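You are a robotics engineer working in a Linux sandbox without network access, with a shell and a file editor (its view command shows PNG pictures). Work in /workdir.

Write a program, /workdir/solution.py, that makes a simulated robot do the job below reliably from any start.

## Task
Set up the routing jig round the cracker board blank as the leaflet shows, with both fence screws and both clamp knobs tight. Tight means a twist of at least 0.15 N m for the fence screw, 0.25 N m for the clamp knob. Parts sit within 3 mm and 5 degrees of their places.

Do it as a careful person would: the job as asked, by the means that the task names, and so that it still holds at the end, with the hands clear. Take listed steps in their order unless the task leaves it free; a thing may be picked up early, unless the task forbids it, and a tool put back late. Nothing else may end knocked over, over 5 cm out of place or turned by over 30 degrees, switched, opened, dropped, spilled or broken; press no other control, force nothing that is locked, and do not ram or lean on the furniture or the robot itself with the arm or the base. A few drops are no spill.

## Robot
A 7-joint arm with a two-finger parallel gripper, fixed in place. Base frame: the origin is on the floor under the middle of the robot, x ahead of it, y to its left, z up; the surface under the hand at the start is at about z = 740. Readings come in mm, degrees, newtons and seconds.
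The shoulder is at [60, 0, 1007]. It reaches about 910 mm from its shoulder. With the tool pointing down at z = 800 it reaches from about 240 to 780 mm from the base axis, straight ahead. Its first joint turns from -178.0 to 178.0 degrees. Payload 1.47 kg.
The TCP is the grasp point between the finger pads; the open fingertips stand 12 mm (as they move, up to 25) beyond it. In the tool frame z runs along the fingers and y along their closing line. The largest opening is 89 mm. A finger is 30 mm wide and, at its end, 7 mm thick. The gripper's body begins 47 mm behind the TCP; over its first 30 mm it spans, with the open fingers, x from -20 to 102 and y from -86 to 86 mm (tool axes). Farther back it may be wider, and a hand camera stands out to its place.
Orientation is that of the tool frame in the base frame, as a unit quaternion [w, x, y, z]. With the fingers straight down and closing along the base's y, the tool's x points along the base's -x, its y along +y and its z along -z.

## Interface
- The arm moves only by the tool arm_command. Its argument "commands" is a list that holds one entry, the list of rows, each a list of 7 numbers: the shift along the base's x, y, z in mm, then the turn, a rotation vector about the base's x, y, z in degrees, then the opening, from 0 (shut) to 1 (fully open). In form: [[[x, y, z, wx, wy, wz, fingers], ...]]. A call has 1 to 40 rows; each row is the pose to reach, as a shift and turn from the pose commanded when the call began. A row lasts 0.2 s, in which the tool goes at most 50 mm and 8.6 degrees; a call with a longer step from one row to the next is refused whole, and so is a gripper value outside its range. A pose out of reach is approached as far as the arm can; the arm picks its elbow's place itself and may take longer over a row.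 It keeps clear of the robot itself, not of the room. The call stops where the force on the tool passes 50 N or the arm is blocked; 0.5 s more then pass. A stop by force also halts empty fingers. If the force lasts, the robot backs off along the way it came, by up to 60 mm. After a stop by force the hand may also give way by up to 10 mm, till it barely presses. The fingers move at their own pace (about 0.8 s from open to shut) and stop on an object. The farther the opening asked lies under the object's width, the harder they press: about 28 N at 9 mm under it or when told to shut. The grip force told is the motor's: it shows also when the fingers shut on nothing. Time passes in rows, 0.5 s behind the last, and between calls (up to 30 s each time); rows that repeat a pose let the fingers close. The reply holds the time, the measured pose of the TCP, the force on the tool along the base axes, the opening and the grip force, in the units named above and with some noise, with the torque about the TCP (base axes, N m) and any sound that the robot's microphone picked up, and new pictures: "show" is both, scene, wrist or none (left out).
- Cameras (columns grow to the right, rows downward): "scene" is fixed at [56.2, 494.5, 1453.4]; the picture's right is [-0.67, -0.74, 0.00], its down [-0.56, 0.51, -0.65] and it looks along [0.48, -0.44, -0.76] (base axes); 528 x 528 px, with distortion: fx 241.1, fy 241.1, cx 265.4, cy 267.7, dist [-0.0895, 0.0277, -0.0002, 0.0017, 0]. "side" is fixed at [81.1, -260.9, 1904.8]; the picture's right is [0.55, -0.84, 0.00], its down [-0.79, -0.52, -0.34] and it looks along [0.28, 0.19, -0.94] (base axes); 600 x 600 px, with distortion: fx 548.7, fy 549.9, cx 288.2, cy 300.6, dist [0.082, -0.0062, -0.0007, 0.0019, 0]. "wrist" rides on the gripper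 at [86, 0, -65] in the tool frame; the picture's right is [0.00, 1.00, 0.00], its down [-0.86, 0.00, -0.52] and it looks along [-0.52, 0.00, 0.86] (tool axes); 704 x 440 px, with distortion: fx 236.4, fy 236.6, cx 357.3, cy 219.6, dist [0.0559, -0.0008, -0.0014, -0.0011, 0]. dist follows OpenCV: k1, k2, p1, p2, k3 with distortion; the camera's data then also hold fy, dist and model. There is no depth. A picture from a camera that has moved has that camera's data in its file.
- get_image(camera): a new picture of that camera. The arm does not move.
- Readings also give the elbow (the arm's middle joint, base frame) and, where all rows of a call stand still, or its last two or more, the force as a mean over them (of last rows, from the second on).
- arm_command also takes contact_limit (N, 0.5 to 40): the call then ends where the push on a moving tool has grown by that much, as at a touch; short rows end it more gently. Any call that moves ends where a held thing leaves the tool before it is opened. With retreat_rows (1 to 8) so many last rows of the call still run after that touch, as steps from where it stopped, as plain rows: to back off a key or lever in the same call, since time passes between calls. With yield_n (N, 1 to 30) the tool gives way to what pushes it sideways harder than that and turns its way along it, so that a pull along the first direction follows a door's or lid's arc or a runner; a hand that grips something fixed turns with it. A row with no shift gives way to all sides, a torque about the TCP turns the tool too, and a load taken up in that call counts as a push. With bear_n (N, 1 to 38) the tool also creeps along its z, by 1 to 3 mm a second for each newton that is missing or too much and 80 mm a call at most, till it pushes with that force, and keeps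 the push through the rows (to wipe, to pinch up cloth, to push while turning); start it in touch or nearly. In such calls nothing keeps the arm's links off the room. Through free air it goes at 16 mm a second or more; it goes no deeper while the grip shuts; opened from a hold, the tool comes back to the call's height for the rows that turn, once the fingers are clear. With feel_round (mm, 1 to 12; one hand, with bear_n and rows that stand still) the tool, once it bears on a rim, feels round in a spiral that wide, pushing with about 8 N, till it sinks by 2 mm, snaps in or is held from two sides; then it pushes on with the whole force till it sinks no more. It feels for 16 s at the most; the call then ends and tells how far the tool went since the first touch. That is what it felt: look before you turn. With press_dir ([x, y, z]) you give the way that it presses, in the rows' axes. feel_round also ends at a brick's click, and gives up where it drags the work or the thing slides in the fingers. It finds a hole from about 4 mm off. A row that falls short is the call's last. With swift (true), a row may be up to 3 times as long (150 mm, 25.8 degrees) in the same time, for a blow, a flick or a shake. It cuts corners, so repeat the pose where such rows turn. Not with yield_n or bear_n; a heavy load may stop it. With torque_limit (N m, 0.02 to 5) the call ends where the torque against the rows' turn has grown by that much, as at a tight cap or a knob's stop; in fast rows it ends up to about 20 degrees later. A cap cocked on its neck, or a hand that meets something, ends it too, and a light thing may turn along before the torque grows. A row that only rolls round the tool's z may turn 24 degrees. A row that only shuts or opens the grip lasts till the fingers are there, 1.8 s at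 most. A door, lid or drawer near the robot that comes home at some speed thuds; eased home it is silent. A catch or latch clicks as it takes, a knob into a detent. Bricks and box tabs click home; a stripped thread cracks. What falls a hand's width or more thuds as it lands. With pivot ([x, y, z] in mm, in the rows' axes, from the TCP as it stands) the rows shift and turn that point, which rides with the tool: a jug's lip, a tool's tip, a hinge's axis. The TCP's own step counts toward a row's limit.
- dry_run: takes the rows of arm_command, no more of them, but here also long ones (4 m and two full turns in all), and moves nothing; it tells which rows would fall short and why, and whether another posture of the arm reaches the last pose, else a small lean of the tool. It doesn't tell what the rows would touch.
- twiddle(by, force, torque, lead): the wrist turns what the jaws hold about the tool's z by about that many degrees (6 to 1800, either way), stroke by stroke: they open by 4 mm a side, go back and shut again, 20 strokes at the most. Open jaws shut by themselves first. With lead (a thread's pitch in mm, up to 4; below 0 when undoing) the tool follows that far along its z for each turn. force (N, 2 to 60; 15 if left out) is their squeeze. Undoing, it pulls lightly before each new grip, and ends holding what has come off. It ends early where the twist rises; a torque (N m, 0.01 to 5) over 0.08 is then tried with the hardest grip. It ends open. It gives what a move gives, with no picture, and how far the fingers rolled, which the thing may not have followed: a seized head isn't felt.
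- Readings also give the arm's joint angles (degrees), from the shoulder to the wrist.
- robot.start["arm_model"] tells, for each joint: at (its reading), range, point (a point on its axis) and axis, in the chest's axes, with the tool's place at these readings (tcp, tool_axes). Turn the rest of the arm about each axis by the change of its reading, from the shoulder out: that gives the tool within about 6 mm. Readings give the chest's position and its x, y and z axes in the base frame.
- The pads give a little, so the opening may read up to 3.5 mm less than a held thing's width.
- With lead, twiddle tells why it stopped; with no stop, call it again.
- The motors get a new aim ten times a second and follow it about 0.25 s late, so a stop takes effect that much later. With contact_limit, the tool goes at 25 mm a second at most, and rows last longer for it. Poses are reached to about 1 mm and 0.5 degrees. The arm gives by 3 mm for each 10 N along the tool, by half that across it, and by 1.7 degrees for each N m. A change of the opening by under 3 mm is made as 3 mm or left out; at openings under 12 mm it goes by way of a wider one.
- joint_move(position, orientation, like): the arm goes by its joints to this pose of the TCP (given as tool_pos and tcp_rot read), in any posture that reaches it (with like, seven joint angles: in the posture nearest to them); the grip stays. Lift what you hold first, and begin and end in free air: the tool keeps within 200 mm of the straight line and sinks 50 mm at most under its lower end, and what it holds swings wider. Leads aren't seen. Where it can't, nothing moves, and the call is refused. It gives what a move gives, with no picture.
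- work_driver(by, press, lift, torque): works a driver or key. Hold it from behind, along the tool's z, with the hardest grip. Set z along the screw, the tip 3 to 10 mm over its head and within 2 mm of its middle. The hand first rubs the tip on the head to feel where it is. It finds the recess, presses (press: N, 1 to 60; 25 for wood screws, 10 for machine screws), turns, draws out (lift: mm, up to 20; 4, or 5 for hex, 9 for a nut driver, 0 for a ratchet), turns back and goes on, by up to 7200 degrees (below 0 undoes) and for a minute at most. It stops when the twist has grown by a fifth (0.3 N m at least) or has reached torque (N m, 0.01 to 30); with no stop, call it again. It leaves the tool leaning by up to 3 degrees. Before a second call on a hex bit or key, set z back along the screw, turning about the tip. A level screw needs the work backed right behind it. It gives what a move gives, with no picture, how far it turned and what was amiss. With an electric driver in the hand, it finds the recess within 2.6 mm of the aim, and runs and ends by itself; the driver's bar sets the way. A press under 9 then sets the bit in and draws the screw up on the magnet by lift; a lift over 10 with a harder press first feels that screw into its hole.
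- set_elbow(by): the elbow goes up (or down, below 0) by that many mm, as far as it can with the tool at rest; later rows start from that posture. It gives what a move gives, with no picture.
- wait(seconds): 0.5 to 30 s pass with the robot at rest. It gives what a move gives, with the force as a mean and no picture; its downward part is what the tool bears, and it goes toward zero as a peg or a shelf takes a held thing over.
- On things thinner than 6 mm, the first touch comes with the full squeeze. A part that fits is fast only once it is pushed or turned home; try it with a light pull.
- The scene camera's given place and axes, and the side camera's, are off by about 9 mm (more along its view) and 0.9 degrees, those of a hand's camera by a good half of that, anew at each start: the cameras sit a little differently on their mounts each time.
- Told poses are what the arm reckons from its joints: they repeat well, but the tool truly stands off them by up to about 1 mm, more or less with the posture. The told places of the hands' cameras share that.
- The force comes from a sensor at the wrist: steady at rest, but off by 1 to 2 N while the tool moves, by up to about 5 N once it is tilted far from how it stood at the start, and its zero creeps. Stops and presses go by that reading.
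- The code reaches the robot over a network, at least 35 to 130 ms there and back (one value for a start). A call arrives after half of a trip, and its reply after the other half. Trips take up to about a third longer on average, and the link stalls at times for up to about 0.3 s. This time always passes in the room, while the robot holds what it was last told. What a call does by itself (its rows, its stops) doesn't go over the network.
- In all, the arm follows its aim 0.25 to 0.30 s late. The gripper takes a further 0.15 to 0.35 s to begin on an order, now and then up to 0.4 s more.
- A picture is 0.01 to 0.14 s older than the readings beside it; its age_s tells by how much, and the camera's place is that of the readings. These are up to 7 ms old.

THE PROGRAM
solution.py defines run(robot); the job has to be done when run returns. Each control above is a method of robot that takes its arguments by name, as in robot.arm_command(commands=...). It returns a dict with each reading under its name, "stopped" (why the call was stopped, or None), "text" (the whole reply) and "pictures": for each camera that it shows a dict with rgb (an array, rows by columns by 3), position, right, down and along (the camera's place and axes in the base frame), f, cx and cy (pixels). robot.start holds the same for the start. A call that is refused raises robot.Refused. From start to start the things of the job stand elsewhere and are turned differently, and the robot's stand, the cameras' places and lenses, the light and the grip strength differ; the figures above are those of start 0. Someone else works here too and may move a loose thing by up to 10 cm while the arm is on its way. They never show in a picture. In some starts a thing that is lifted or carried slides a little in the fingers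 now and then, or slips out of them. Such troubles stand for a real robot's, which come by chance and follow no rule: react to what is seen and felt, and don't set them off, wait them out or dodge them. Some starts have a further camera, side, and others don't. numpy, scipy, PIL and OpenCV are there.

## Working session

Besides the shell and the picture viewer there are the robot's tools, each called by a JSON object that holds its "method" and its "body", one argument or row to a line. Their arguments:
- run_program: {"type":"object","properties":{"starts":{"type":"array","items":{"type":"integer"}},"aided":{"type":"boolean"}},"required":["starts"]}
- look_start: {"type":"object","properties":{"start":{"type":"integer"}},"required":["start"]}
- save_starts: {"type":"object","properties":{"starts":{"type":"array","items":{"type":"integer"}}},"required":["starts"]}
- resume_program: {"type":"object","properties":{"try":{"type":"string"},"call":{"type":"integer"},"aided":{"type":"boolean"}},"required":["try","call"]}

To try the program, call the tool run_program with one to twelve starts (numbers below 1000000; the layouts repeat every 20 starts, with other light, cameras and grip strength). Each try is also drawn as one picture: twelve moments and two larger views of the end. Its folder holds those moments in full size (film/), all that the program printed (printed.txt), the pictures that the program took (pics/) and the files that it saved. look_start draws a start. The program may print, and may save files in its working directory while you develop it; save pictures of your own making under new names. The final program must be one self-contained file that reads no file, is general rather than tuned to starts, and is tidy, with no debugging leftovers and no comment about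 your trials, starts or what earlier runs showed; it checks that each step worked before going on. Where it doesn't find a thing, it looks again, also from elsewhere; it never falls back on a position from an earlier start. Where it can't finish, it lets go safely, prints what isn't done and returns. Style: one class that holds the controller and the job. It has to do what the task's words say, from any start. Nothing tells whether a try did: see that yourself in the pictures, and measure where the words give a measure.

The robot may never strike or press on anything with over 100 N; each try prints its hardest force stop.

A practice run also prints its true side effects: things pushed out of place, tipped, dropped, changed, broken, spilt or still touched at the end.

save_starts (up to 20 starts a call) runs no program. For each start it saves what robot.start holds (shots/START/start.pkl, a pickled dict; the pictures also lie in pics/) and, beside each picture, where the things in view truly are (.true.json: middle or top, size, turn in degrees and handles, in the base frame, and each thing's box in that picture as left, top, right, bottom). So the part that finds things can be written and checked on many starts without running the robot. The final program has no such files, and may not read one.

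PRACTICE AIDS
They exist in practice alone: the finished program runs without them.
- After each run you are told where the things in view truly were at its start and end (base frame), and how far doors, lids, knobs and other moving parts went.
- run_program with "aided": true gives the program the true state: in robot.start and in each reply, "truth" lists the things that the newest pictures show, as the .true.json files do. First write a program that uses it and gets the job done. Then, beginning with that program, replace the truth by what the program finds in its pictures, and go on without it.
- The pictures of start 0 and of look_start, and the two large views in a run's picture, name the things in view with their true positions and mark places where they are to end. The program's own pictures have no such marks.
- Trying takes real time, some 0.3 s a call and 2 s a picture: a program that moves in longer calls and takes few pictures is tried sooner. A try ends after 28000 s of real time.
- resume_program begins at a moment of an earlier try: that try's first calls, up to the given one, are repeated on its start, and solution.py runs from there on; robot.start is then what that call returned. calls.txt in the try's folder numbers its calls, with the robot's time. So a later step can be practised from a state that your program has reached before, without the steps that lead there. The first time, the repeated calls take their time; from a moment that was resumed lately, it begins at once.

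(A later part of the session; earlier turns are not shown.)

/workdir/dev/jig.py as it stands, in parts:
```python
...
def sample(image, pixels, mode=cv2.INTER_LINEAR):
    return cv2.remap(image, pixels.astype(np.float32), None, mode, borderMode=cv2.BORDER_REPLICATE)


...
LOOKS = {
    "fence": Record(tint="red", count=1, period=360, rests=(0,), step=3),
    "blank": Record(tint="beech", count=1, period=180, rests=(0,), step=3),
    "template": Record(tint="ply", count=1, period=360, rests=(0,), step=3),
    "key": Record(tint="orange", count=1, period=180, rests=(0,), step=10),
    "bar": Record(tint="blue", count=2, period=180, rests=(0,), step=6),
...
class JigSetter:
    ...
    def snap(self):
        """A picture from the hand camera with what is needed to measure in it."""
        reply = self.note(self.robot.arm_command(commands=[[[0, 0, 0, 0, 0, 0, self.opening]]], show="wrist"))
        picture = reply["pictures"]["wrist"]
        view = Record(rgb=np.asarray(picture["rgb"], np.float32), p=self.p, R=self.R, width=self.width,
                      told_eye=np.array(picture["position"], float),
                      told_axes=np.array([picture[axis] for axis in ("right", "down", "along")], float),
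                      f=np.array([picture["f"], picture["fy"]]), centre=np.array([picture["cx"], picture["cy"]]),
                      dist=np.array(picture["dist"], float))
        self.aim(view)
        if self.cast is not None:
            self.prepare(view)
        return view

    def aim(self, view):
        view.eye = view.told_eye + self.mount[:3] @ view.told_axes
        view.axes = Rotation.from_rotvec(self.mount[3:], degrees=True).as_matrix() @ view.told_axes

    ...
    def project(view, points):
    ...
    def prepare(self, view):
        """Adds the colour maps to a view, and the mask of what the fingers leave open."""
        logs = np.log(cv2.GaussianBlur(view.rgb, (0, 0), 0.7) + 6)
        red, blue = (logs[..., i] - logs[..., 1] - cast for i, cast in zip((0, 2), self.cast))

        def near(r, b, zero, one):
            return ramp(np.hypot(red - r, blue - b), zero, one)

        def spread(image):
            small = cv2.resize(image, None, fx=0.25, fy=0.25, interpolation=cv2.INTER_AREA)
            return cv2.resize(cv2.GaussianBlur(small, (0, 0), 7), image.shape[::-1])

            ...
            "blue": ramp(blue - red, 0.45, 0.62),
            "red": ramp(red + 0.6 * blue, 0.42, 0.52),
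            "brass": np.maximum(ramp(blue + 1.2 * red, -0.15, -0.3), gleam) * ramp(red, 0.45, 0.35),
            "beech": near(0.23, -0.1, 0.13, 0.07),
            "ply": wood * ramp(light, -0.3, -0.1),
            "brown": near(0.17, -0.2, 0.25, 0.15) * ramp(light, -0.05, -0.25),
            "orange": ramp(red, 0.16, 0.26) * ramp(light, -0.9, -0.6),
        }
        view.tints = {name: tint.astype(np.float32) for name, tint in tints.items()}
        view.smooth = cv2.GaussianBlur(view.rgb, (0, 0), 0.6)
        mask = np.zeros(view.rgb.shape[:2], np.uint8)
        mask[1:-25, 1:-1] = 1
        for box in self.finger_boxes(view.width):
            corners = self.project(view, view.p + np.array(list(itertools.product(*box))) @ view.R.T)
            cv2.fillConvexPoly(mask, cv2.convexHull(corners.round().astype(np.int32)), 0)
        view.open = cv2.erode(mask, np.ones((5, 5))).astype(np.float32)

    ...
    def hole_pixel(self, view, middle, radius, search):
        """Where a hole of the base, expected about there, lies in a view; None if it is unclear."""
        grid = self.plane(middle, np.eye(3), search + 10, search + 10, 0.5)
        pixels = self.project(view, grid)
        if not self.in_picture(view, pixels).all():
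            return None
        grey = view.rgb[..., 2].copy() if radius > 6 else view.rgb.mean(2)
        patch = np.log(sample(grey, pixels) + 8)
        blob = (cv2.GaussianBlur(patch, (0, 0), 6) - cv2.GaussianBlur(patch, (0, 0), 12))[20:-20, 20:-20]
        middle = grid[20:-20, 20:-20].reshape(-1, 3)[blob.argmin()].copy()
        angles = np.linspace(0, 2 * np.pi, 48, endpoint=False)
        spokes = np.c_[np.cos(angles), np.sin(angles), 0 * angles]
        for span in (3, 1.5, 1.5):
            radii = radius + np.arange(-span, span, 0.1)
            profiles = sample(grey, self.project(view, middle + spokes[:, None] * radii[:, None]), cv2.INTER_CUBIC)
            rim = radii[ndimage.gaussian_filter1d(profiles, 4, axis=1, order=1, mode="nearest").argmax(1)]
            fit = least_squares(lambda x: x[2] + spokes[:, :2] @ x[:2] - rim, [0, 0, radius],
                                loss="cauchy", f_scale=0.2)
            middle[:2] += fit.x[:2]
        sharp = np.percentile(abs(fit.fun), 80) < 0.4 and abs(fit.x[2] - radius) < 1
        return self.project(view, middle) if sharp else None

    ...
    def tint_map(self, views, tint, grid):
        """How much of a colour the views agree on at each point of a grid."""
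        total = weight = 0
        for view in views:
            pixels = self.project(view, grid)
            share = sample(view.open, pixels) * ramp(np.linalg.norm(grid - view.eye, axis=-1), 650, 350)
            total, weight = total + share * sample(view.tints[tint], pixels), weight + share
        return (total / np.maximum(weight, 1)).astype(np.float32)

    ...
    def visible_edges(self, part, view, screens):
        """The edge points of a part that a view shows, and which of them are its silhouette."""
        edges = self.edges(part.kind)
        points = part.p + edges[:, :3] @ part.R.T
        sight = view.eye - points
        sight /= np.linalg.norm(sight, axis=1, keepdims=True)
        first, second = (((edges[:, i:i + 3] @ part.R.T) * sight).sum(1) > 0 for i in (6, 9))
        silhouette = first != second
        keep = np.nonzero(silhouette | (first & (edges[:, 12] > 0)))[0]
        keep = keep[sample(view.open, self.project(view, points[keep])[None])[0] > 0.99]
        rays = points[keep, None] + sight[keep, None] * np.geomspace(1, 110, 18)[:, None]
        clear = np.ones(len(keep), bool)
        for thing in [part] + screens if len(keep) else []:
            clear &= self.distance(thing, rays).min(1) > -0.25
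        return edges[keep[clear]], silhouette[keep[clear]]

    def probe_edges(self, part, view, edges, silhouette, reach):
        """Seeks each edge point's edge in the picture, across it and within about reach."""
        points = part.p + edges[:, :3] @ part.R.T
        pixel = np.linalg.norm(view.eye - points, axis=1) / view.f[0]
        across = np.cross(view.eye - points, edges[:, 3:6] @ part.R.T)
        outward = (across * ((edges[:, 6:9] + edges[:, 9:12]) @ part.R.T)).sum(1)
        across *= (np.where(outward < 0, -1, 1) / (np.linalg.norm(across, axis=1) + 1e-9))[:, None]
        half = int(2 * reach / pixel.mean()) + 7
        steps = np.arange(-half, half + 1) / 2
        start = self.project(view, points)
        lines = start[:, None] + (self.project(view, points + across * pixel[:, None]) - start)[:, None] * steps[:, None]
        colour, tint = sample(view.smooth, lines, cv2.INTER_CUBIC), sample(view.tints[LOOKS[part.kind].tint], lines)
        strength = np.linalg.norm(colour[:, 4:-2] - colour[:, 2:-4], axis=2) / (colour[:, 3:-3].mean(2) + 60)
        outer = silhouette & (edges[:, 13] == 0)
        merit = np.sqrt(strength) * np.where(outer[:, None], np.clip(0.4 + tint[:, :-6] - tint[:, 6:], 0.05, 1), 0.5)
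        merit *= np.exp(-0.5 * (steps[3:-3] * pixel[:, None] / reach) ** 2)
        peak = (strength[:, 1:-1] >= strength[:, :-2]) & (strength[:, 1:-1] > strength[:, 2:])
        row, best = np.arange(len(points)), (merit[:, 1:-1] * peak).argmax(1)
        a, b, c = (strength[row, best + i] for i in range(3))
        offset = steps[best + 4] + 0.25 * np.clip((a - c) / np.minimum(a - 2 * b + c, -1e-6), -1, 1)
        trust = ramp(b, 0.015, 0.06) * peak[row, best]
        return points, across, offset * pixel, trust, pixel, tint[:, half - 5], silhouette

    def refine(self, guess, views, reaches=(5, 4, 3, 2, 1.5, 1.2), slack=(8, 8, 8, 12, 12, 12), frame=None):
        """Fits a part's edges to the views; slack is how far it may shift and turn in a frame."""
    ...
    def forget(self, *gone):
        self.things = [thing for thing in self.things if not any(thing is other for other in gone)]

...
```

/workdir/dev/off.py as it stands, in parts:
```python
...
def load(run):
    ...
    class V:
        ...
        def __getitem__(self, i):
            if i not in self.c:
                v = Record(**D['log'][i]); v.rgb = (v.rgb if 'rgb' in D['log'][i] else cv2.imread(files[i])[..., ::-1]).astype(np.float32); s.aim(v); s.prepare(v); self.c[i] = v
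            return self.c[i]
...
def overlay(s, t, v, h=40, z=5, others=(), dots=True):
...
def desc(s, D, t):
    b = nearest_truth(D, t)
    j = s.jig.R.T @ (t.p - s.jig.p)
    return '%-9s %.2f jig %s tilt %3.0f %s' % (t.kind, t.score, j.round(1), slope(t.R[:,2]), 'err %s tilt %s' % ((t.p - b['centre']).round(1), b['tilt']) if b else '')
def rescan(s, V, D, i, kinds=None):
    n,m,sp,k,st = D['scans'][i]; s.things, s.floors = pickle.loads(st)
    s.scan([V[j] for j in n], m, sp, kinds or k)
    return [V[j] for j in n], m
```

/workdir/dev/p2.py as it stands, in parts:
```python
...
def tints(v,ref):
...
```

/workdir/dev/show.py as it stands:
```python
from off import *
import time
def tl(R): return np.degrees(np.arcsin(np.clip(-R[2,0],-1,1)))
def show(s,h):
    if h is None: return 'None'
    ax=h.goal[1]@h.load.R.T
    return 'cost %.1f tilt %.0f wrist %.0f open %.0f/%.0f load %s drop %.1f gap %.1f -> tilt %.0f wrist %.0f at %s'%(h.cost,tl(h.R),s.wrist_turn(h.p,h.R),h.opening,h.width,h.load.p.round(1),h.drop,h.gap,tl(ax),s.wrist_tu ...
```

```bash
cd /workdir && sed -n '/^#[0-9]* [0-9]*s key/,$p' runs/022_start0/ev.txt | cut -c1-260; echo ------; sed -n '/^#[0-9]* [0-9]*s key/,$p' runs/022_start6/ev.txt | cut -c1-260
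```

```text
#315 574s key key 0.00 [475.1  34.9 130.9] t0 y0.1 err [ 0.1 -0.3 92.7] t0 tilt -0.16162118264519754 [-0. -0. 16.]
#324 588s over key 0.00 [ 44.7  56.7 121.2] t0 y134.9 err [-0.2  0.1 45. ] t0
#325 611s    STOP the twist has grown [ 0.   0.3 -0.3]
#325 611s WD turned: 4.0 | stopped: the twist has grown
#325 611s wd tip [-0.2  0.3  2.2] yaw -50 lean 0.3 F [ 0.7 -1.1 -0.7] T [-0.04, -0.01, -0.02] the twist has grown
#326 613s wd tip [0.  0.3 2.2] yaw -50 lean 0.3 F [ 0.7 -0.8 -0.7] T [-0.06, 0.01, -0.02] 
#327 614s centre [0. 0.] None key 0.00 [ 44.4  57.2 117.2] t0 y85.4 err [ 0.4  0.3 45. ] t0
#331 620s trial 0 [1.5 0.5]
#333 623s   touch tip [2.3 0.3 2.1] yaw 25 lean 0.3 F [-1.1  0.9 -0.3] T [0.09, 0.18, -0.03] 
#335 633s   S2 rub tip [3.6 1.2 2.1] yaw 52 lean 0.4 F [-2.7 -0.2  3.7] T [0.11, 0.35, -0.04] 
#337 643s   S2 rub tip [2.8 1.7 2.2] yaw 79 lean 0.6 F [-0.3 -1.7  1.9] T [-0.03, 0.0, -0.02] 
#339 654s   S2 rub tip [1.5 0.9 2.3] yaw 107 lean 1.2 F [0.7 1.4 6.4] T [0.16, 0.01, -0.03] 
#343 662s trial 1 [-0.7  1.5]
#345 665s   touch tip [-1.   2.1  1.4] yaw -20 lean 0.2 F [-0.6 -4.3  1.2] T [-0.38, 0.08, -0.02] 
#346 682s      joints allow a turn about the tool's z of: [200.0, -140.0] | the tool went since the first touch: [2.2, -0.1, -0.8]
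#347 683s   S1 round tip [0.8 2.9 0.4] yaw -20 lean 0.8 F [-2.7 -1.1  5.7] T [-0.15, 0.26, -0.03] 
#348 685s    STOP stopped in row 4: the torque grew by the amount asked; the commanded pose is now the measured one [-0.4  0.2  0.6]
#349 686s   S1 turn tip [1.1 2.6 0.3] yaw -31 lean 0.7 F [ 0.2 -1.  -0.4] T [-0.04, -0.09, -0.02] 
#354 694s trial 2 [-1.4 -0.7]
#356 696s   touch tip [-1.1 -1.5  1.9] yaw 30 lean 0.4 F [ 0.  -1.1 -1.3] T [-0.04, -0.1, -0.02] 
#358 706s   S2 rub tip [ 0.8 -1.1  0.7] yaw 58 lean 0.8 F [-0.2 -2.3  3.6] T [-0.19, 0.02, -0.02] 
#360 717s   S2 rub tip [ 0.2 -0.   0.7] yaw 85 lean 1.3 F [ 3.6 -3.8  0.7] T [-0.24, -0.39, -0.03] 
#362 727s   S2 rub tip [-2.  -0.2  1. ] yaw 112 lean 1.4 F [2.8 0.5 4. ] T [0.03, -0.39, -0.02] 
#367 735s trial 3 [ 0.7 -1.4]
#369 738s   touch tip [ 0.5 -1.4  2.2] yaw 25 lean 0.1 F [ 0.5 -0.9 -1.3] T [-0.09, -0.03, -0.02] 
#370 755s      joints allow a turn about the tool's z of: [250.0, -100.0] | the tool went since the first touch: [1.6, 0.5, -0.9]
#371 756s   S1 round tip [ 1.5 -1.2 -0.7] yaw 24 lean 0.7 F [-3.8 -2.7  4.7] T [-0.25, 0.36, -0.01] 
#372 761s    STOP stopped in row 13: the torque grew by the amount asked; the commanded pose is now the measured one [0.1 0.6 0. ]
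#373 762s   S1 turn tip [ 1.  -1.2 -0.9] yaw -31 lean 0.9 F [ 0.7 -0.8 -0.7] T [0.0, -0.04, -0.03] 
#378 768s trial 4 [0.6 1.5]
#380 771s   touch tip [1.1 1.7 2.7] yaw -20 lean 0.7 F [ 2.7 -3.6 -2.3] T [-0.35, -0.35, -0.04] 
#381 775s    STOP stopped in row 17: the torque grew by the amount asked; the commanded pose is now the measured one [-0.1 -0.3  0. ]
#382 776s   S2 rub tip [ 0.7  2.3 -0.6] yaw -42 lean 0.6 F [ 0.1 -1.2 -0.8] T [-0.04, -0.1, -0.02] 
#383 777s    STOP stopped in row 3: the torque grew by the amount asked; the commanded pose is now the measured one [-0.6  0.3 -0.2]
#384 778s   S2 rub tip [ 0.8  2.  -0.8] yaw -35 lean 0.8 F [ 0.1 -1.3 -0.7] T [-0.1, -0.08, -0.02] 
#385 780s    STOP stopped in row 3: the torque grew by the amount asked; the commanded pose is now the measured one [-1.   0.3 -0.1]
#386 781s   S2 rub tip [ 0.5  2.  -0.6] yaw -28 lean 1.1 F [-0.2 -1.1 -0.6] T [-0.06, -0.11, 0.03] 
#391 788s trial 5 [-0.5 -1.5]
#393 791s   touch tip [-0.4 -2.3  2.1] yaw 30 lean 0.4 F [ 1.   3.1 -1.3] T [0.45, -0.19, -0.04] 
#394 809s      joints allow a turn about the tool's z of: [250.0, -90.0] | the tool went since the first touch: [1.6, 0.0, -1.2]
#395 810s   S1 round tip [ 0.1 -3.5 -1.7] yaw 29 lean 1.4 F [-3.8 -0.9  6.1] T [-0.08, 0.36, -0.02] 
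#396 813s    STOP stopped in row 13: the torque grew by the amount asked; the commanded pose is now the measured one [ 0.2  1.4 -0.9]
#397 815s   S1 turn tip [-2.1 -2.8 -1.9] yaw -28 lean 1.8 F [ 0.7 -0.4 -1.2] T [-0.05, -0.12, -0.02] 
#399 818s out key 0.00 [ 47.5  57.6 138.1] t2 y107.0 err [-0.2 -1.7 40.9] t2
#486 944s   insert True [0  0.1 42.5][0 0 3] [-2.2 -0.9 41.7][-0 -1 1] [-1.2 -0.8 42.6][-0 -0 3] [0.4 1.2 42.5][0 -1 3] [1.2 -1.5 42.5][0 -0 3] [-0.6 0.4 42.5][-0 -0 3] [1.1 1.1 42.7][-1 0 3] [0.6 -1.4 42.4][-1 -1 3] [-1.8 -0.7 37.5][-0 -0 0] [-1.8 -0.7 37.5][
#489 951s END 1792s real fe 3 sc> notaken sc> notaken sc> sc 3 T 12
------
#234 426s key key 0.00 [475.4  34.  131.2] t0 y0.3 err [-1.3 -0.6 94.3] t0 tilt -0.0798927923982796 [-0. -0. 16.]
#243 440s over key 0.00 [ 44.6  56.6 121.6] t0 y134.9 err [ 0.1 -0.8 38.7] t1
#249 449s   touch tip [ 0.1  0.5 -1. ] yaw -0 lean 0.3 F [-0.2 -0.1  0.5] T [0.02, -0.01, -0.01] 
#250 466s      joints allow a turn about the tool's z of: [220.0, -130.0] | the tool went since the first touch: [0.6, -1.9, -1.4]
#251 467s   S1 round tip [-0.2 -1.7 -2.3] yaw -1 lean 1.0 F [-4.7 -1.9  6.5] T [-0.15, 0.48, 0.0] 
#252 468s centre [-0.9 -2. ] -1.3655076848056003 key 0.00 [ 46.7  58.3 112.6] t1 y133.6 err [-0.2 -1.9 37.7] t1
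#259 478s map (0, 0) 0 at [0.8 0.2] tip [ 0.1 -1.5 -2.5] yaw -1 lean 0.3 F [-1.2  0.4  5.1] T [0.08, 0.1, 0.0] 
#266 487s map (0.6, 0) 0 at [ 0.3 -0.3] tip [-0.1 -1.5 -2.4] yaw -2 lean 0.1 F [-0.3  0.6  3.8] T [0.09, 0.08, -0.01] 
#270 493s map (-0.6, 0) 0 at [-0.8  0.1] tip [-1.3 -2.1 -1.3] yaw -1 lean 0.1 F [-0.5  0.1  4.1] T [0.04, 0.05, -0.02] 
#277 503s map (0, 0.6) 0 at [0.1 1. ] tip [ 0.2 -1.2 -2.7] yaw -1 lean 0.0 F [-0.6  0.1  5.3] T [0.06, 0.03, -0.01] 
#281 509s map (0, -0.6) 0 at [-0.  -0.6] tip [-0.  -1.5 -2.3] yaw -1 lean 0.3 F [0.3 0.6 3.9] T [0.09, 0.01, -0.01] 
#288 518s map (1.2, 0) 0 at [ 1.7 -0.6] tip [ 1.8 -2.7 -1.4] yaw -2 lean 0.1 F [-1.3  0.1  6.1] T [0.03, 0.19, -0.01] 
#295 528s map (-1.2, 0) 0 at [-0.9 -0.6] tip [-0.8 -2.9 -1.3] yaw -2 lean 0.5 F [-0.4  0.1  4.2] T [0.04, 0.05, -0.02] 
#302 537s map (0, 1.2) 0 at [-0.1  0.2] tip [-0.2 -1.3 -2.3] yaw -1 lean 0.3 F [0.7 0.4 3.8] T [0.04, -0.07, -0.01] 
#309 547s map (0, -1.2) 0 at [-0.1 -2. ] tip [-0.5 -4.5 -1.3] yaw -2 lean 0.5 F [-1.1 -0.1  5.1] T [0.04, 0.15, -0.02] 
#316 556s map (1.8, 0) 0 at [ 1.6 -0.2] tip [ 1.3 -2.4 -1.4] yaw -2 lean 0.5 F [-1.   0.   4.2] T [0.02, 0.1, -0.02] 
#323 565s map (0, -1.8) 0 at [-0.5 -1.6] tip [-0.1 -3.8 -1.4] yaw -1 lean 0.3 F [-0.2 -0.1  3.6] T [0.1, 0.01, -0.02] 
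#330 575s map (0, 0) 8 at [ 0.6 -0.3] tip [ 0.1 -1.3 -6.4] yaw 7 lean 0.3 F [0.  1.1 4.1] T [0.16, -0.01, -0.02] 
#337 585s map (0, 0) -8 at [ 0.3 -0.8] tip [-0.3 -1.4 -2.4] yaw -10 lean 0.3 F [-0.5  1.1  4.4] T [0.18, 0.0, -0.02] 
#344 595s map (0, 0) 16 at [ 0.1 -0.6] tip [-0.2 -2.6 -1.6] yaw 15 lean 0.1 F [-0.3  0.2  3.8] T [0.03, -0.01, -0.01] 
#351 605s map (0, 0) -16 at [-0.1 -0.9] tip [-0.3 -2.4 -1.4] yaw -17 lean 0.5 F [-1.4 -0.4  4.7] T [0.07, 0.09, -0.02] 
#358 616s map (0, 0) 30 at [0.4 0.1] tip [ 0.4 -1.5 -2.2] yaw 29 lean 0.1 F [-0.9  0.2  6. ] T [0.1, 0.0, -0.02] 
#365 625s map (1, 0) 30 at [ 1.  -0.6] tip [ 0.7 -1.5 -2.2] yaw 29 lean 0.2 F [-1.9  0.5  5.3] T [0.14, 0.16, -0.02] 
#372 635s map (0, 1) 15 at [-0.3  0.6] tip [ 0.2 -1.4 -3. ] yaw 13 lean 0.6 F [0.1 0.  3.8] T [0.05, -0.1, -0.05] 
#377 641s trial 0 [ 0.6 -1.5]
#379 645s   touch tip [ 0.3 -1.3 -2.1] yaw 24 lean 0.2 F [-0.7 -0.2  0.2] T [0.04, 0.0, -0.02] 
#380 649s    STOP stopped in row 17: the torque grew by the amount asked; the commanded pose is now the measured one [-1.1 -0.2  0.6]
#381 651s   S2 rub tip [ 0.7 -1.  -6.1] yaw 3 lean 0.2 F [-0.4  0.1  0.4] T [0.07, -0.04, -0.01] 
#386 657s trial 1 [-1.5 -0.5]
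#388 661s   touch tip [-1.9 -0.5 -1.4] yaw -21 lean 0.4 F [-0.5 -0.2  0.5] T [0.03, -0.07, -0.02] 
#389 678s      joints allow a turn about the tool's z of: [200.0, -140.0] | the tool went since the first touch: [-1.2, 0.1, -2.4]
#390 680s   S1 round tip [-0.5 -0.7 -3.6] yaw -21 lean 1.6 F [4.2 0.4 5.8] T [0.13, -0.5, -0.01] 
#395 687s trial 2 [-2.3 -2.7]
#397 691s   touch tip [-3.1 -2.9 -2.9] yaw 29 lean 0.1 F [ 0.1 -0.1  1.2] T [0.01, -0.07, -0.01] 
#398 698s    STOP stopped in row 34: the torque grew by the amount asked; the commanded pose is now the measured one [0.  0.  0.1]
#399 700s   S2 rub tip [-0.7 -0.8 -5.8] yaw 10 lean 0.8 F [-0.6 -0.4  0.2] T [0.03, -0.06, -0.02] 
#404 706s trial 3 [-0.1 -3.4]
#406 710s   touch tip [ 0.1 -3.4 -2.8] yaw 23 lean 0.2 F [-0.2  0.   0.6] T [0.01, -0.04, -0.02] 
#407 727s      joints allow a turn about the tool's z of: [240.0, -100.0] | the tool went since the first touch: [-0.9, 3.0, -1.7]
#408 729s   S1 round tip [-0.3 -1.8 -4.6] yaw 24 lean 0.6 F [-1.8  0.2  6.6] T [0.06, 0.1, -0.03] 
#413 736s trial 4 [-0.3 -0.5]
#415 740s   touch tip [-1.3 -0.1 -3. ] yaw -21 lean 0.6 F [-0.4 -0.3  0.2] T [0.04, -0.08, -0.02] 
#416 744s    STOP stopped in row 17: the torque grew by the amount asked; the commanded pose is now the measured one [-0.6 -0.1  0. ]
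#417 745s   S2 rub tip [-1.2 -0.5 -6.7] yaw -42 lean 0.9 F [-0.5 -0.5  0.2] T [0.06, -0.08, -0.02] 
#422 753s trial 5 [-1.4 -3.5]
#424 756s   touch tip [-0.7 -4.1 -3.4] yaw 29 lean 0.1 F [-0.2 -0.2  0.2] T [0.02, -0.03, -0.02] 
#425 773s      joints allow a turn about the tool's z of: [250.0, -90.0] | the tool went since the first touch: [0.9, 2.7, -1.5]
#426 775s   S1 round tip [-0.  -3.  -4.9] yaw 30 lean 1.0 F [-3.4 -3.3  6.1] T [-0.3, 0.25, -0.03] 
#433 785s   touch tip [-0.9 -1.7 -3.7] yaw -2 lean 0.1 F [-0.3 -0.6  0.2] T [0.09, -0.05, -0.02] 
#464 826s wind False -0.02 [-60 w20.0>20.0 T-0.03] -0.02 -0.02 -0.02 -0.03 -0.03 -0.03 -0.02 -0.02 -0.02 -0.03 -0.03 -0.02 -0.03 -0.03 tip [-1.  -2.1 -4. ] yaw -118 lean 0.3 F [-0.5 -0.5  0.4] T [0.05, -0.07, -0.03] 
#466 830s out key 0.00 [ 47.1  56.4 135.9] t0 y17.4 err [-0.1 -0.3 35. ] t2
#484 862s   insert True [-0.7 0.5 36.6][-0 -0 0] [-0.7 0.5 36.6][-0 -0 0] [-0.9 0.8 -0.3][-2 -0 1]
#487 868s END 1571s real fe 3 sc 3 T 3
```

```bash
cd /workdir && cut -c1-330 runs/022_start5/ev.txt
```

```text
#47 67s   scan 0 [ 0. 10.  0.] (600, 250) fence:0.73 blank:0.78 template:0.60 key:0.56 bar:0.75,0.63 knob:0.73,0.69 post:0.57,0.53 peg:0.77,0.72,0.66 screw:0.51 socket:0.81,0.80,0.79,0.69,0.59,0.54
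#47 67s == fence (0, 43.5, 10) 452s real
#54 88s  inspect 1 fence 0.77 [-182.8 -185.8   -5.9] t3 y-169.1 err [ 0.5  0.  -1.3] t3
#54 88s  SEAT cost 19.3 tilt -30 wr -100 open 68/52 load [ 0.   0.  21.4] drop 0.0 gap 5.7 -> tilt -33 wr 101 
#65 112s   gripped 52.0 off [ 0.1 -0.2  0. ] F [-0.4 -0.1 -0.1]
#73 129s   gauge 0 shift [ 0.1  0.7 -0.5] turn [0.8 0.1 0.1] err [ 1.  -0.5 -0.7] t0 j3 -98
#88 154s   insert True [0.4 0 31.1][-0 2 0] [0.4 0 31.1][0 2 0] [0.2 0.6 0 ][-0 1 2]
#95 169s  seen_at 0 fence 0.81 [-0.3 43.6  9.1] t2 y-0.0 err [ 0.3  0.9 -1.4] t0 miss [-0.3  0.1 -0.9]
#95 169s == peg (-148.5, -15, 1) 564s real
#102 182s  inspect 2 peg 0.58 [ 155.  -148.6   -6. ] t0 y10.4 err [ 1.3  0.3 -0.5] t0
#102 182s  SEAT cost 3.8 tilt -10 wr 5 open 32/16 load [-1.1  0.  23.9] drop 3.7 gap 10.5 -> tilt -10 wr 83 
#115 212s   gripped 15.6 off [-0.5 -0.  -0.4] F [-0.3  0.  -0.3]
#145 258s   insert True [-0.2 0.1 10.4][-3 -2 3] [-0.9 -0.5 9.1][1 -0 -0] [-0.9 -0.5 9.1][1 -0 0] [-0.9 -0.1 3.3][0 -0 1]
#153 273s  seen_at 1 peg 0.78 [-148.5  -14.3    0.6] t4 y138.4 err [ 1.1 -0.  -0.9] t0 miss [-0.   0.7 -0.4]
#153 273s == peg (-90, -55.5, 1) 679s real
#160 287s  inspect 3 peg 0.63 [ 214.4 -175.6   -6. ] t0 y33.1 err [ 0.4  0.8 -0.5] t0
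#160 287s  SEAT cost 0.7 tilt -0 wr 6 open 32/16 load [-0. -0. 24.] drop 1.2 gap 13.0 -> tilt -0 wr 1 
#173 312s   gripped 16.1 off [-0.   0.1 -0.4] F [-0.3 -0.3  0.1]
#196 346s   insert True [0.1 -0.4 9.4][-1 -1 0] [0.1 -0.4 9.4][-1 -1 0] [0 -0.1 0.6][-1 -0 1]
#203 360s  seen_at 2 peg 0.74 [-89.9 -56.1   0.2] t7 y74.9 err [-0.7  0.3 -1.3] t0 miss [ 0.1 -0.6 -0.8]
#203 360s == peg (90, -55.5, 1) 768s real
#210 374s  inspect 4 peg 0.50 [ 335.3 -189.6    3. ] t0 y13.7 err [-0.4 -0.1 -0.5] t0
#210 374s  SEAT cost 11.8 tilt 10 wr -3 open 23/16 load [ 5.1 -0.  27.6] drop 0.0 gap 14.9 -> tilt 10 wr -5 
#224 406s   gripped 16.1 off [0.  0.3 0.4] F [ 0.  -0.2  0.2]
#240 432s   insert True [0.2 -0.7 8.8][-0 0 0] [0.2 -0.7 8.8][-0 0 0] [0.8 -0.4 0.7][-1 -1 3]
#247 445s  seen_at 3 peg 0.95 [ 90.1 -56.   -0.8] t2 y44.4 err [ 0.8  0.3 -2.3] t0 miss [ 0.1 -0.5 -1.8]
#247 445s == blank (0, -15, 10) 862s real
#254 458s  inspect 5 blank 0.85 [-427.8  -73.1   -3.2] t1 y-0.5 err [-0.2  0.2 -2.7] t0
#254 458s  SEAT cost 22.6 tilt -0 wr 48 open 80/64 load [-0.   0.  18.2] drop 12.8 gap 5.8 -> tilt 0 wr 102 
#261 468s   MOVED? 45 err [-0.2  0.2 -2.7] t0
#261 468s   take FAILED
#268 480s  inspect 6 blank 0.83 [-427.7  -73.    -3.4] t2 y-0.4 err [-0.1  0.1 -2.9] t0
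#268 480s  SEAT cost 23.2 tilt -0 wr -132 open 80/64 load [-0.   0.  18.2] drop 12.9 gap 5.0 -> tilt -1 wr -78 
#281 501s   gripped 64.0 off [ 0.2 -0.5 -0.2] F [0.2 0.6 0.1]
#288 514s   gauge 1 shift [ 0.  -0.1  1.8] turn [ 0.  -0.7 -0.1] err [ 0.5  0.1 -1.7] t2 j3 -23
#305 537s   insert True [-0.2 -0.7 16 ][-1 -0 -0] [-0.1 -0.7 16 ][-1 -0 -0] [-0.3 0 14.4][-0 -0 4]
#312 551s  seen_at 4 blank 0.80 [ -0.3 -15.7   8.9] t0 y-0.0 err [-0.   0.8 -1.6] t0 miss [-0.3 -0.7 -1.1]
#312 551s == template (0, -9.5, 26) 973s real
#319 565s  inspect 7 template 0.50 [-427.4   53.7    6.3] t0 y-0.3 err [ 0.6  0.  -1.2] t0
#319 565s  SEAT cost 6.5 tilt -0 wr 58 open 57/41 load [ -0.  -36.   17.7] drop 1.2 gap 11.3 -> tilt 0 wr 102 
#333 589s   gripped 40.8 off [0.1 0.  0.2] F [-0.5 -0.3 -0.2]
#340 602s   gauge 2 shift [ 0.6  0.9 -4.2] turn [ 8.   0.1 -0.3] err [ 1.2 -0.3 -5.6] t0 j3 -13
#363 634s   insert True [0.5 -0.2 10.8][0 -0 0] [0.5 -0.2 10.8][0 -0 0] [0.3 -0.4 6.7][1 -3 3] [0.5 -0.5 6.2][0 -1 2] [0.4 -0.6 5 ][0 -1 3]
#370 649s  seen_at 5 template 0.68 [ -0.2 -10.7  25.1] t1 y-0.1 err [ 1.   0.7 -1.4] t0 miss [-0.2 -1.2 -0.9]
#370 649s == post (-210, -15, 9.5) 1112s real
#377 663s  inspect 8 post 0.62 [335.7 -57.6  11.5] t0 y-3.8 err [ 0.6  0.7 -1. ] t0
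#377 663s  SEAT cost 1.4 tilt -0 wr 44 open 38/22 load [-0.   0.  28.4] drop 0.0 gap 20.0 -> tilt -0 wr 60 
#391 689s   gripped 21.6 off [-0.4  0.8 -0.4] F [ 0.6 -0.4 -0.1]
#412 724s   insert True [0.4 -0.2 9.2][0 -0 0] [0.4 -0.2 9.1][0 0 0] [-0.1 -0.2 -0.4][0 0 0]
#421 742s  seen_at 6 post 0.84 [-210.3  -14.8    9.7] t0 y75.1 err [ 0.5  0.7 -0.8] t0 miss [-0.3  0.2  0.2]
#421 742s == post (210, -15, 9.5) 1223s real
#429 758s  inspect 9 post 0.64 [356.7 -93.2  11.5] t0 y-7.4 err [ 1.1  0.6 -1. ] t0
#429 758s  SEAT cost 0.9 tilt -0 wr -1 open 38/22 load [ 0.   0.  28.4] drop 0.0 gap 20.0 -> tilt 0 wr -40 
#443 786s   gripped 22.1 off [-0.6 -0.1  0.1] F [ 0.1 -0.3  0.3]
#480 840s   insert True [0.5 -0.3 9.7][0 -0 1] [-0.1 -0.4 10.3][3 -1 0] [0.1 -0.5 8.7][2 -1 0] [0.1 -0.5 8.7][2 -1 0] [0.3 -0.1 0.1][-0 -1 4]
#489 856s  seen_at 7 post 0.68 [209.8 -14.9   9.7] t1 y-5.5 err [ 1.1  0.7 -0.8] t0 miss [-0.2  0.1  0.2]
#489 856s == bar (-176, -15, 40) 1392s real
#496 868s   scan 11 [311.4  91.9  -3. ] (160, 160) bar:0.62
#496 868s  inspect 10 NONE for bar 0.42 [311.4  91.9  -3. ] t0 y102.2 err [ 1.   0.2 -0.5] t0
#503 882s  inspect 12 bar 0.66 [329.6  -5.7  -3. ] t0 y1.9 err [ 0.5 -0.1 -0.5] t0
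#503 882s  SEAT cost 3.6 tilt -0 wr -44 open 44/28 load [-0.  0. 18.] drop 0.0 gap 1.2 -> tilt 0 wr -100 
#517 905s   gripped 28.1 off [-1.  -0.4 -0.4] F [-1.3 -0.6  5.3]
#524 918s   gauge 3 shift [-2.3 -0.1 -1.9] turn [-0.   1.4  0.2] err [ 0.5  2.4 -2.2] t0 j3 18
#548 956s   insert True [-0.2 0.4 31.3][-2 0 2] [-1  0.1 30.4][-1 -1 2] [-1  0.1 30.4][-1 -1 2] [-1.3 -0.3 -1.5][-0 -0 -0]
#555 970s  seen_at 8 bar 0.53 [-175.7  -15.3   40.1] t5 y-0.5 err [ 0.1  0.1 -0.4] t0 miss [ 0.3 -0.3  0.1]
#562 983s  inspect 13 bar 0.58 [-175.6  -14.    39.4] t6 y-0.1 err [ 1.4  0.1 -1.1] t0
#562 983s  SEAT cost 1.9 tilt -0 wr 79 open 44/28 load [-0.   0.  16.5] drop 0.0 gap 20.0 -> tilt 0 wr 80 
#570 1000s   gripped 28.1 off [-1.1  0.  -0.8] F [-2.8  0.5 -0.1]
#577 1010s   gauge 4 shift [ 2.3  0.5 -0.2] turn [-0.3 -1.3  0.1] err [ 0.8 -2.8 -3.3] t1 j3 14
#608 1057s   insert True [0.2 0 31.8][-0 -1 3] [-1.4 0.8 32 ][-0 -1 3] [1.6 0.8 30.2][1 -1 2] [1.6 0.8 30.1][1 -1 2] [2.3 0.5 -0.9][2 -2 1]
#615 1071s  seen_at 9 bar 0.73 [-176.4  -14.5   38.9] t1 y-0.3 err [ 0.9 -0.1 -1.6] t0 miss [-0.4  0.5 -1.1]
#615 1071s == bar (176, -15, 40) 1745s real
#622 1084s    fly failed [-150.7 -125.7  223.4]
#632 1100s   scan 14 [ 0. 30.  0.] (600, 270) fence: blank: template: key:0.53 bar:0.68 knob:0.72,0.72 post: peg: screw: socket:0.89,0.86,0.85,0.85,0.81,0.60,0.56
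#639 1127s  inspect 15 bar 0.71 [311.4  91.4  -3. ] t0 y102.2 err [ 0.6  0.3 -0.5] t0
#639 1127s  SEAT cost 4.2 tilt -0 wr 49 open 44/28 load [-0.  0. 18.] drop 0.0 gap 1.2 -> tilt -0 wr -58 
#649 1145s   gripped 28.1 off [ 0.5 -0.1 -0.3] F [0.9 0.2 2.6]
#653 1154s   gauge 5 shift [-3.2  0.1 -1.2] turn [0.  0.7 0.1] err [ 0.9  2.7 -1.7] t0 j3 -18
#687 1203s   insert True [-1  0.3 31.5][-2 0 3] [-1.4 -0.3 31.2][-2 -0 3] [-1.5 -0.1 29.8][-0 0 -0] [-1.5 -0.1 29.8][-0 -0 -0] [-1.7 -0.1 9.6][-2 -3 3] [-1.6 -0.5 -0.5][1 0 0]
#694 1217s  seen_at 10 bar 0.76 [175.9 -14.6  38.2] t3 y0.2 err [ 1.4  0.6 -2.2] t0 miss [-0.1  0.4 -1.8]
#694 1217s == knob (-176, -15, 61) 1916s real
#701 1229s   scan 17 [ 409.9 -107.6    2. ] (160, 160) knob:0.73,0.65
#701 1229s  inspect 16 NONE for knob 0.42 [ 409.9 -107.6    2. ] t0 y54.2 err [ 0.7  0.4 -0.5] t0
#708 1249s  inspect 18 knob 0.68 [ 501.3 -108.     1.9] t0 y21.2 err [ 0.5  0.  -0.6] t0
#708 1249s  SEAT cost 1.6 tilt -0 wr 21 open 55/39 load [ 0.  -0.  22.4] drop 0.0 gap 11.4 -> tilt 0 wr 5 
#722 1272s   gripped 38.7 off [ 0.2 -0.5  0.7] F [-0.7 -0.6  0. ]
#746 1311s   insert True [-0.1 0.3 6.5][-0 0 0] [-0.1 0.3 6.4][-0 0 0] [-0.2 0.4 0.9][-1 -0 0]
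#753 1324s  seen_at 11 knob 0.68 [-175.8  -15.1   66.7] t1 y75.6 err [ 0.2  0.3 -1.8] t0 miss [ 0.2 -0.1 -1.3]
#827 1481s    STOP stopped in row 11: the torque grew by the amount asked; the commanded pose is now the measured one [-1.1 -0.5  1. ]
#856 1517s   spin True -0.01 [-275 w38.7>38.7 T0.00] -0.01 [-300 w38.7>38.7 T0.01] -0.01 [-300 w38.7>38.7 T0.04] -0.01 [-301 w38.7>38.7 T0.01] -0.01 [-301 w38.7>38.7 T0.03] 0.00 [-300 w38.7>38.7 T0.02] 0.00 [-300 w38.7>38.7 T0.01] -0.01 [-95 w38.7>38.7 T-0.20!] -0.14 0.19 0.09 0.15 0.37 0.17 0.24 0.19 0.35 0.57 0.11 0.57 0.13 0.
#861 1527s  seen_at 12 knob 0.57 [-176.4  -14.9   59.5] t2 y93.2 err [ 0.5  0.9 -2. ] t0 miss [-0.4  0.1 -1.5]
#861 1527s == knob (176, -15, 61) 2402s real
#868 1540s  inspect 19 knob 0.70 [ 410.5 -107.7    1.9] t0 y54.1 err [ 0.7 -0.1 -0.6] t0
#868 1540s  SEAT cost 2.7 tilt -0 wr -70 open 50/39 load [ 0.  -0.  22.4] drop 0.0 gap 11.4 -> tilt 0 wr -58 
#883 1569s   gripped 38.7 off [ 0.6 -0.3 -0.4] F [-0.5 -0.7  0.4]
#899 1595s   insert True [0.2 -0  6.6][0 -0 0] [0.2 -0  6.6][0 -1 0] [0.1 -0.5 -0 ][0 -0 0]
#906 1609s  seen_at 13 knob 0.71 [176.1 -15.2  67.2] t1 y89.8 err [ 0.8  0.4 -1.3] t0 miss [ 0.1 -0.2 -0.8]
#983 1770s    STOP stopped in row 11: the torque grew by the amount asked; the commanded pose is now the measured one [ 0.8 -1.7  0.1]
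#1012 1807s   spin True -0.02 [-272 w38.7>38.7 T0.04] -0.01 [-299 w38.7>38.7 T0.03] -0.01 [-301 w38.7>38.7 T-0.01] -0.01 [-301 w38.7>38.7 T0.03] -0.01 [-300 w38.7>38.7 T0.00] -0.01 [-300 w38.7>38.7 T-0.01] -0.01 [-300 w38.7>38.7 T0.00] -0.01 [-98 w38.7>38.7 T-0.19!] -0.07 0.14 0.16 0.11 0.30 0.04 0.26 0.12 0.30 0.36 0.30 0.26 0.
#1017 1816s  seen_at 14 knob 0.68 [175.9 -15.   59.1] t0 y106.5 err [ 0.9  0.5 -2.4] t0 miss [-0.1  0.  -1.9]
#1018 1820s END 2887s real fe 3 pe 4 pe 3 pe 3 bl moved notaken bl 3 te 5 po 3 po 5 ba 4 ba 5 ba 6 kn 3 T kn 3 T
```

```bash
cd /workdir && cp dev/jig.py dev/jig_v3.py && python - <<'EOF'
import re
f='/workdir/dev/jig.py'; s=open(f).read()
def rep(a,b,n=1):
    global s
    assert s.count(a)==n, (s.count(a), a)
    s=s.replace(a,b)
rep('''    return cv2.remap(image, pixels.astype(np.float32), None, mode, borderMode=cv2.BORDER_REPLICATE)
''','''    values = cv2.remap(image, pixels.astype(np.float32), None, mode, borderMode=cv2.BORDER_REPLICATE)
    return values.astype(np.float32)
''')
rep('rgb=np.asarray(picture["rgb"], np.float32)','rgb=np.array(picture["rgb"], np.uint8)')
rep('logs = np.log(cv2.GaussianBlur(view.rgb, (0, 0), 0.7) + 6)','rgb = view.rgb.astype(np.float32)\n        logs = np.log(cv2.GaussianBlur(rgb, (0, 0), 0.7) + 6)')
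rep('zip((0, 2), self.cast))','zip((0, 2), self.cast.tolist()))')
rep('view.tints = {name: tint.astype(np.float32) for name, tint in tints.items()}','view.tints = {name: np.uint8(255 * tint + 0.5) for name, tint in tints.items()}')
rep('view.smooth = cv2.GaussianBlur(view.rgb, (0, 0), 0.6)','view.smooth = np.uint16(64 * cv2.GaussianBlur(rgb, (0, 0), 0.6))')
rep('view.open = cv2.erode(mask, np.ones((5, 5))).astype(np.float32)','view.open = cv2.erode(mask, np.ones((5, 5)))')
rep('grey = view.rgb[..., 2].copy() if radius > 6 else view.rgb.mean(2)','grey = np.float32(view.rgb[..., 2] if radius > 6 else view.rgb.mean(2))')
rep('share * sample(view.tints[tint], pixels), weight + share','share * sample(view.tints[tint], pixels) / 255, weight + share')
rep('''        colour, tint = sample(view.smooth, lines, cv2.INTER_CUBIC), sample(view.tints[LOOKS[part.kind].tint], lines)
''','''        colour = sample(view.smooth, lines, cv2.INTER_CUBIC) / 64
        tint = sample(view.tints[LOOKS[part.kind].tint], lines) / 255
''')
rep('self.project(view, points[keep])[None])[0] > 0.99]','self.project(view, points[keep])[None])[0] > 0]')
open(f,'w').write(s)
f='/workdir/dev/off.py'; s=open(f).read()
rep(".astype(np.float32); s.aim(v)",".astype(np.uint8); s.aim(v)")
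open(f,'w').write(s)
EOF
cat > dev/o17.py <<'EOF'
from show import *
import re
for run in ('022_start5','022_start15','022_start18','022_start2','022_start11'):
    s,V,D=load(run)
    for l in open(f'/workdir/runs/{run}/ev.txt'):
        if 'MOVED?' in l:
            n=int(l.split('MOVED?')[1].split()[0])
            i=max(k for k,sc in enumerate(D['scans']) if max(sc[0])<n and sc[2][0]<100)
            views,m=rescan(s,V,D,i)
            kinds=D['scans'][i][3]
            part=min((t for t in s.things if t.kind in kinds and not t.seated), key=lambda t:np.linalg.norm(t.p-m))
            s.forget(part)
            a=s.refine(part,[V[n]],(3,2,1.5,1.2),(4,4,0.3,1,1,3))
            print(run,n,desc(s,D,part),'->',round(a.score,2),a.p-part.p, l.strip()[-30:])
            cv2.imwrite(f'/workdir/tmp_{run}_{n}.png', overlay(s,a,V[n],220,2)[...,::-1])
EOF
cd dev && python o17.py
```

```text
022_start5 45 blank     0.86 jig [-427.8  -73.1   -3.2] tilt   1 err [-0.2  0.2 -2.7] tilt 0 -> 0.77 [-0.01 -6.09  0.09] ED? 45 err [-0.2  0.2 -2.7] t0
022_start15 45 blank     0.81 jig [-393.9  -49.1   -3.7] tilt   1 err [-0.4 -1.4 -2.4] tilt 0 -> 0.68 [ 0.13 -9.61  0.3 ] ED? 45 err [-0.4 -1.3 -2.4] t0
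022_start18 45 blank     0.82 jig [-394.7  -49.2   -3.3] tilt   1 err [-1.2  0.2 -2.7] tilt 0 -> 0.72 [ 0.3  -8.08  0.24] ED? 45 err [-1.2  0.2 -2.8] t0
022_start2 45 blank     0.81 jig [-408.4  -63.1   -3.6] tilt   2 err [-0.1 -0.4 -2.8] tilt 0 -> 0.73 [ 5.93 -5.25  0.07] ED? 45 err [-0.1 -0.4 -2.8] t0
022_start11 41 peg       0.60 jig [ 373.2 -169.2    3. ] tilt   0 err [0.9 0.7 0.3] tilt 0 -> 0.01 [ 1.21 -0.28  0.  ] 41 err [-52.    1.7   6.3] t90
022_start11 66 blank     0.85 jig [-425.   -45.1   -2.5] tilt   1 err [ 0.1 -1.1 -1.2] tilt 0 -> 0.72 [-0.05 -3.95 -0.42] ED? 66 err [ 0.1 -1.1 -1.2] t0
```

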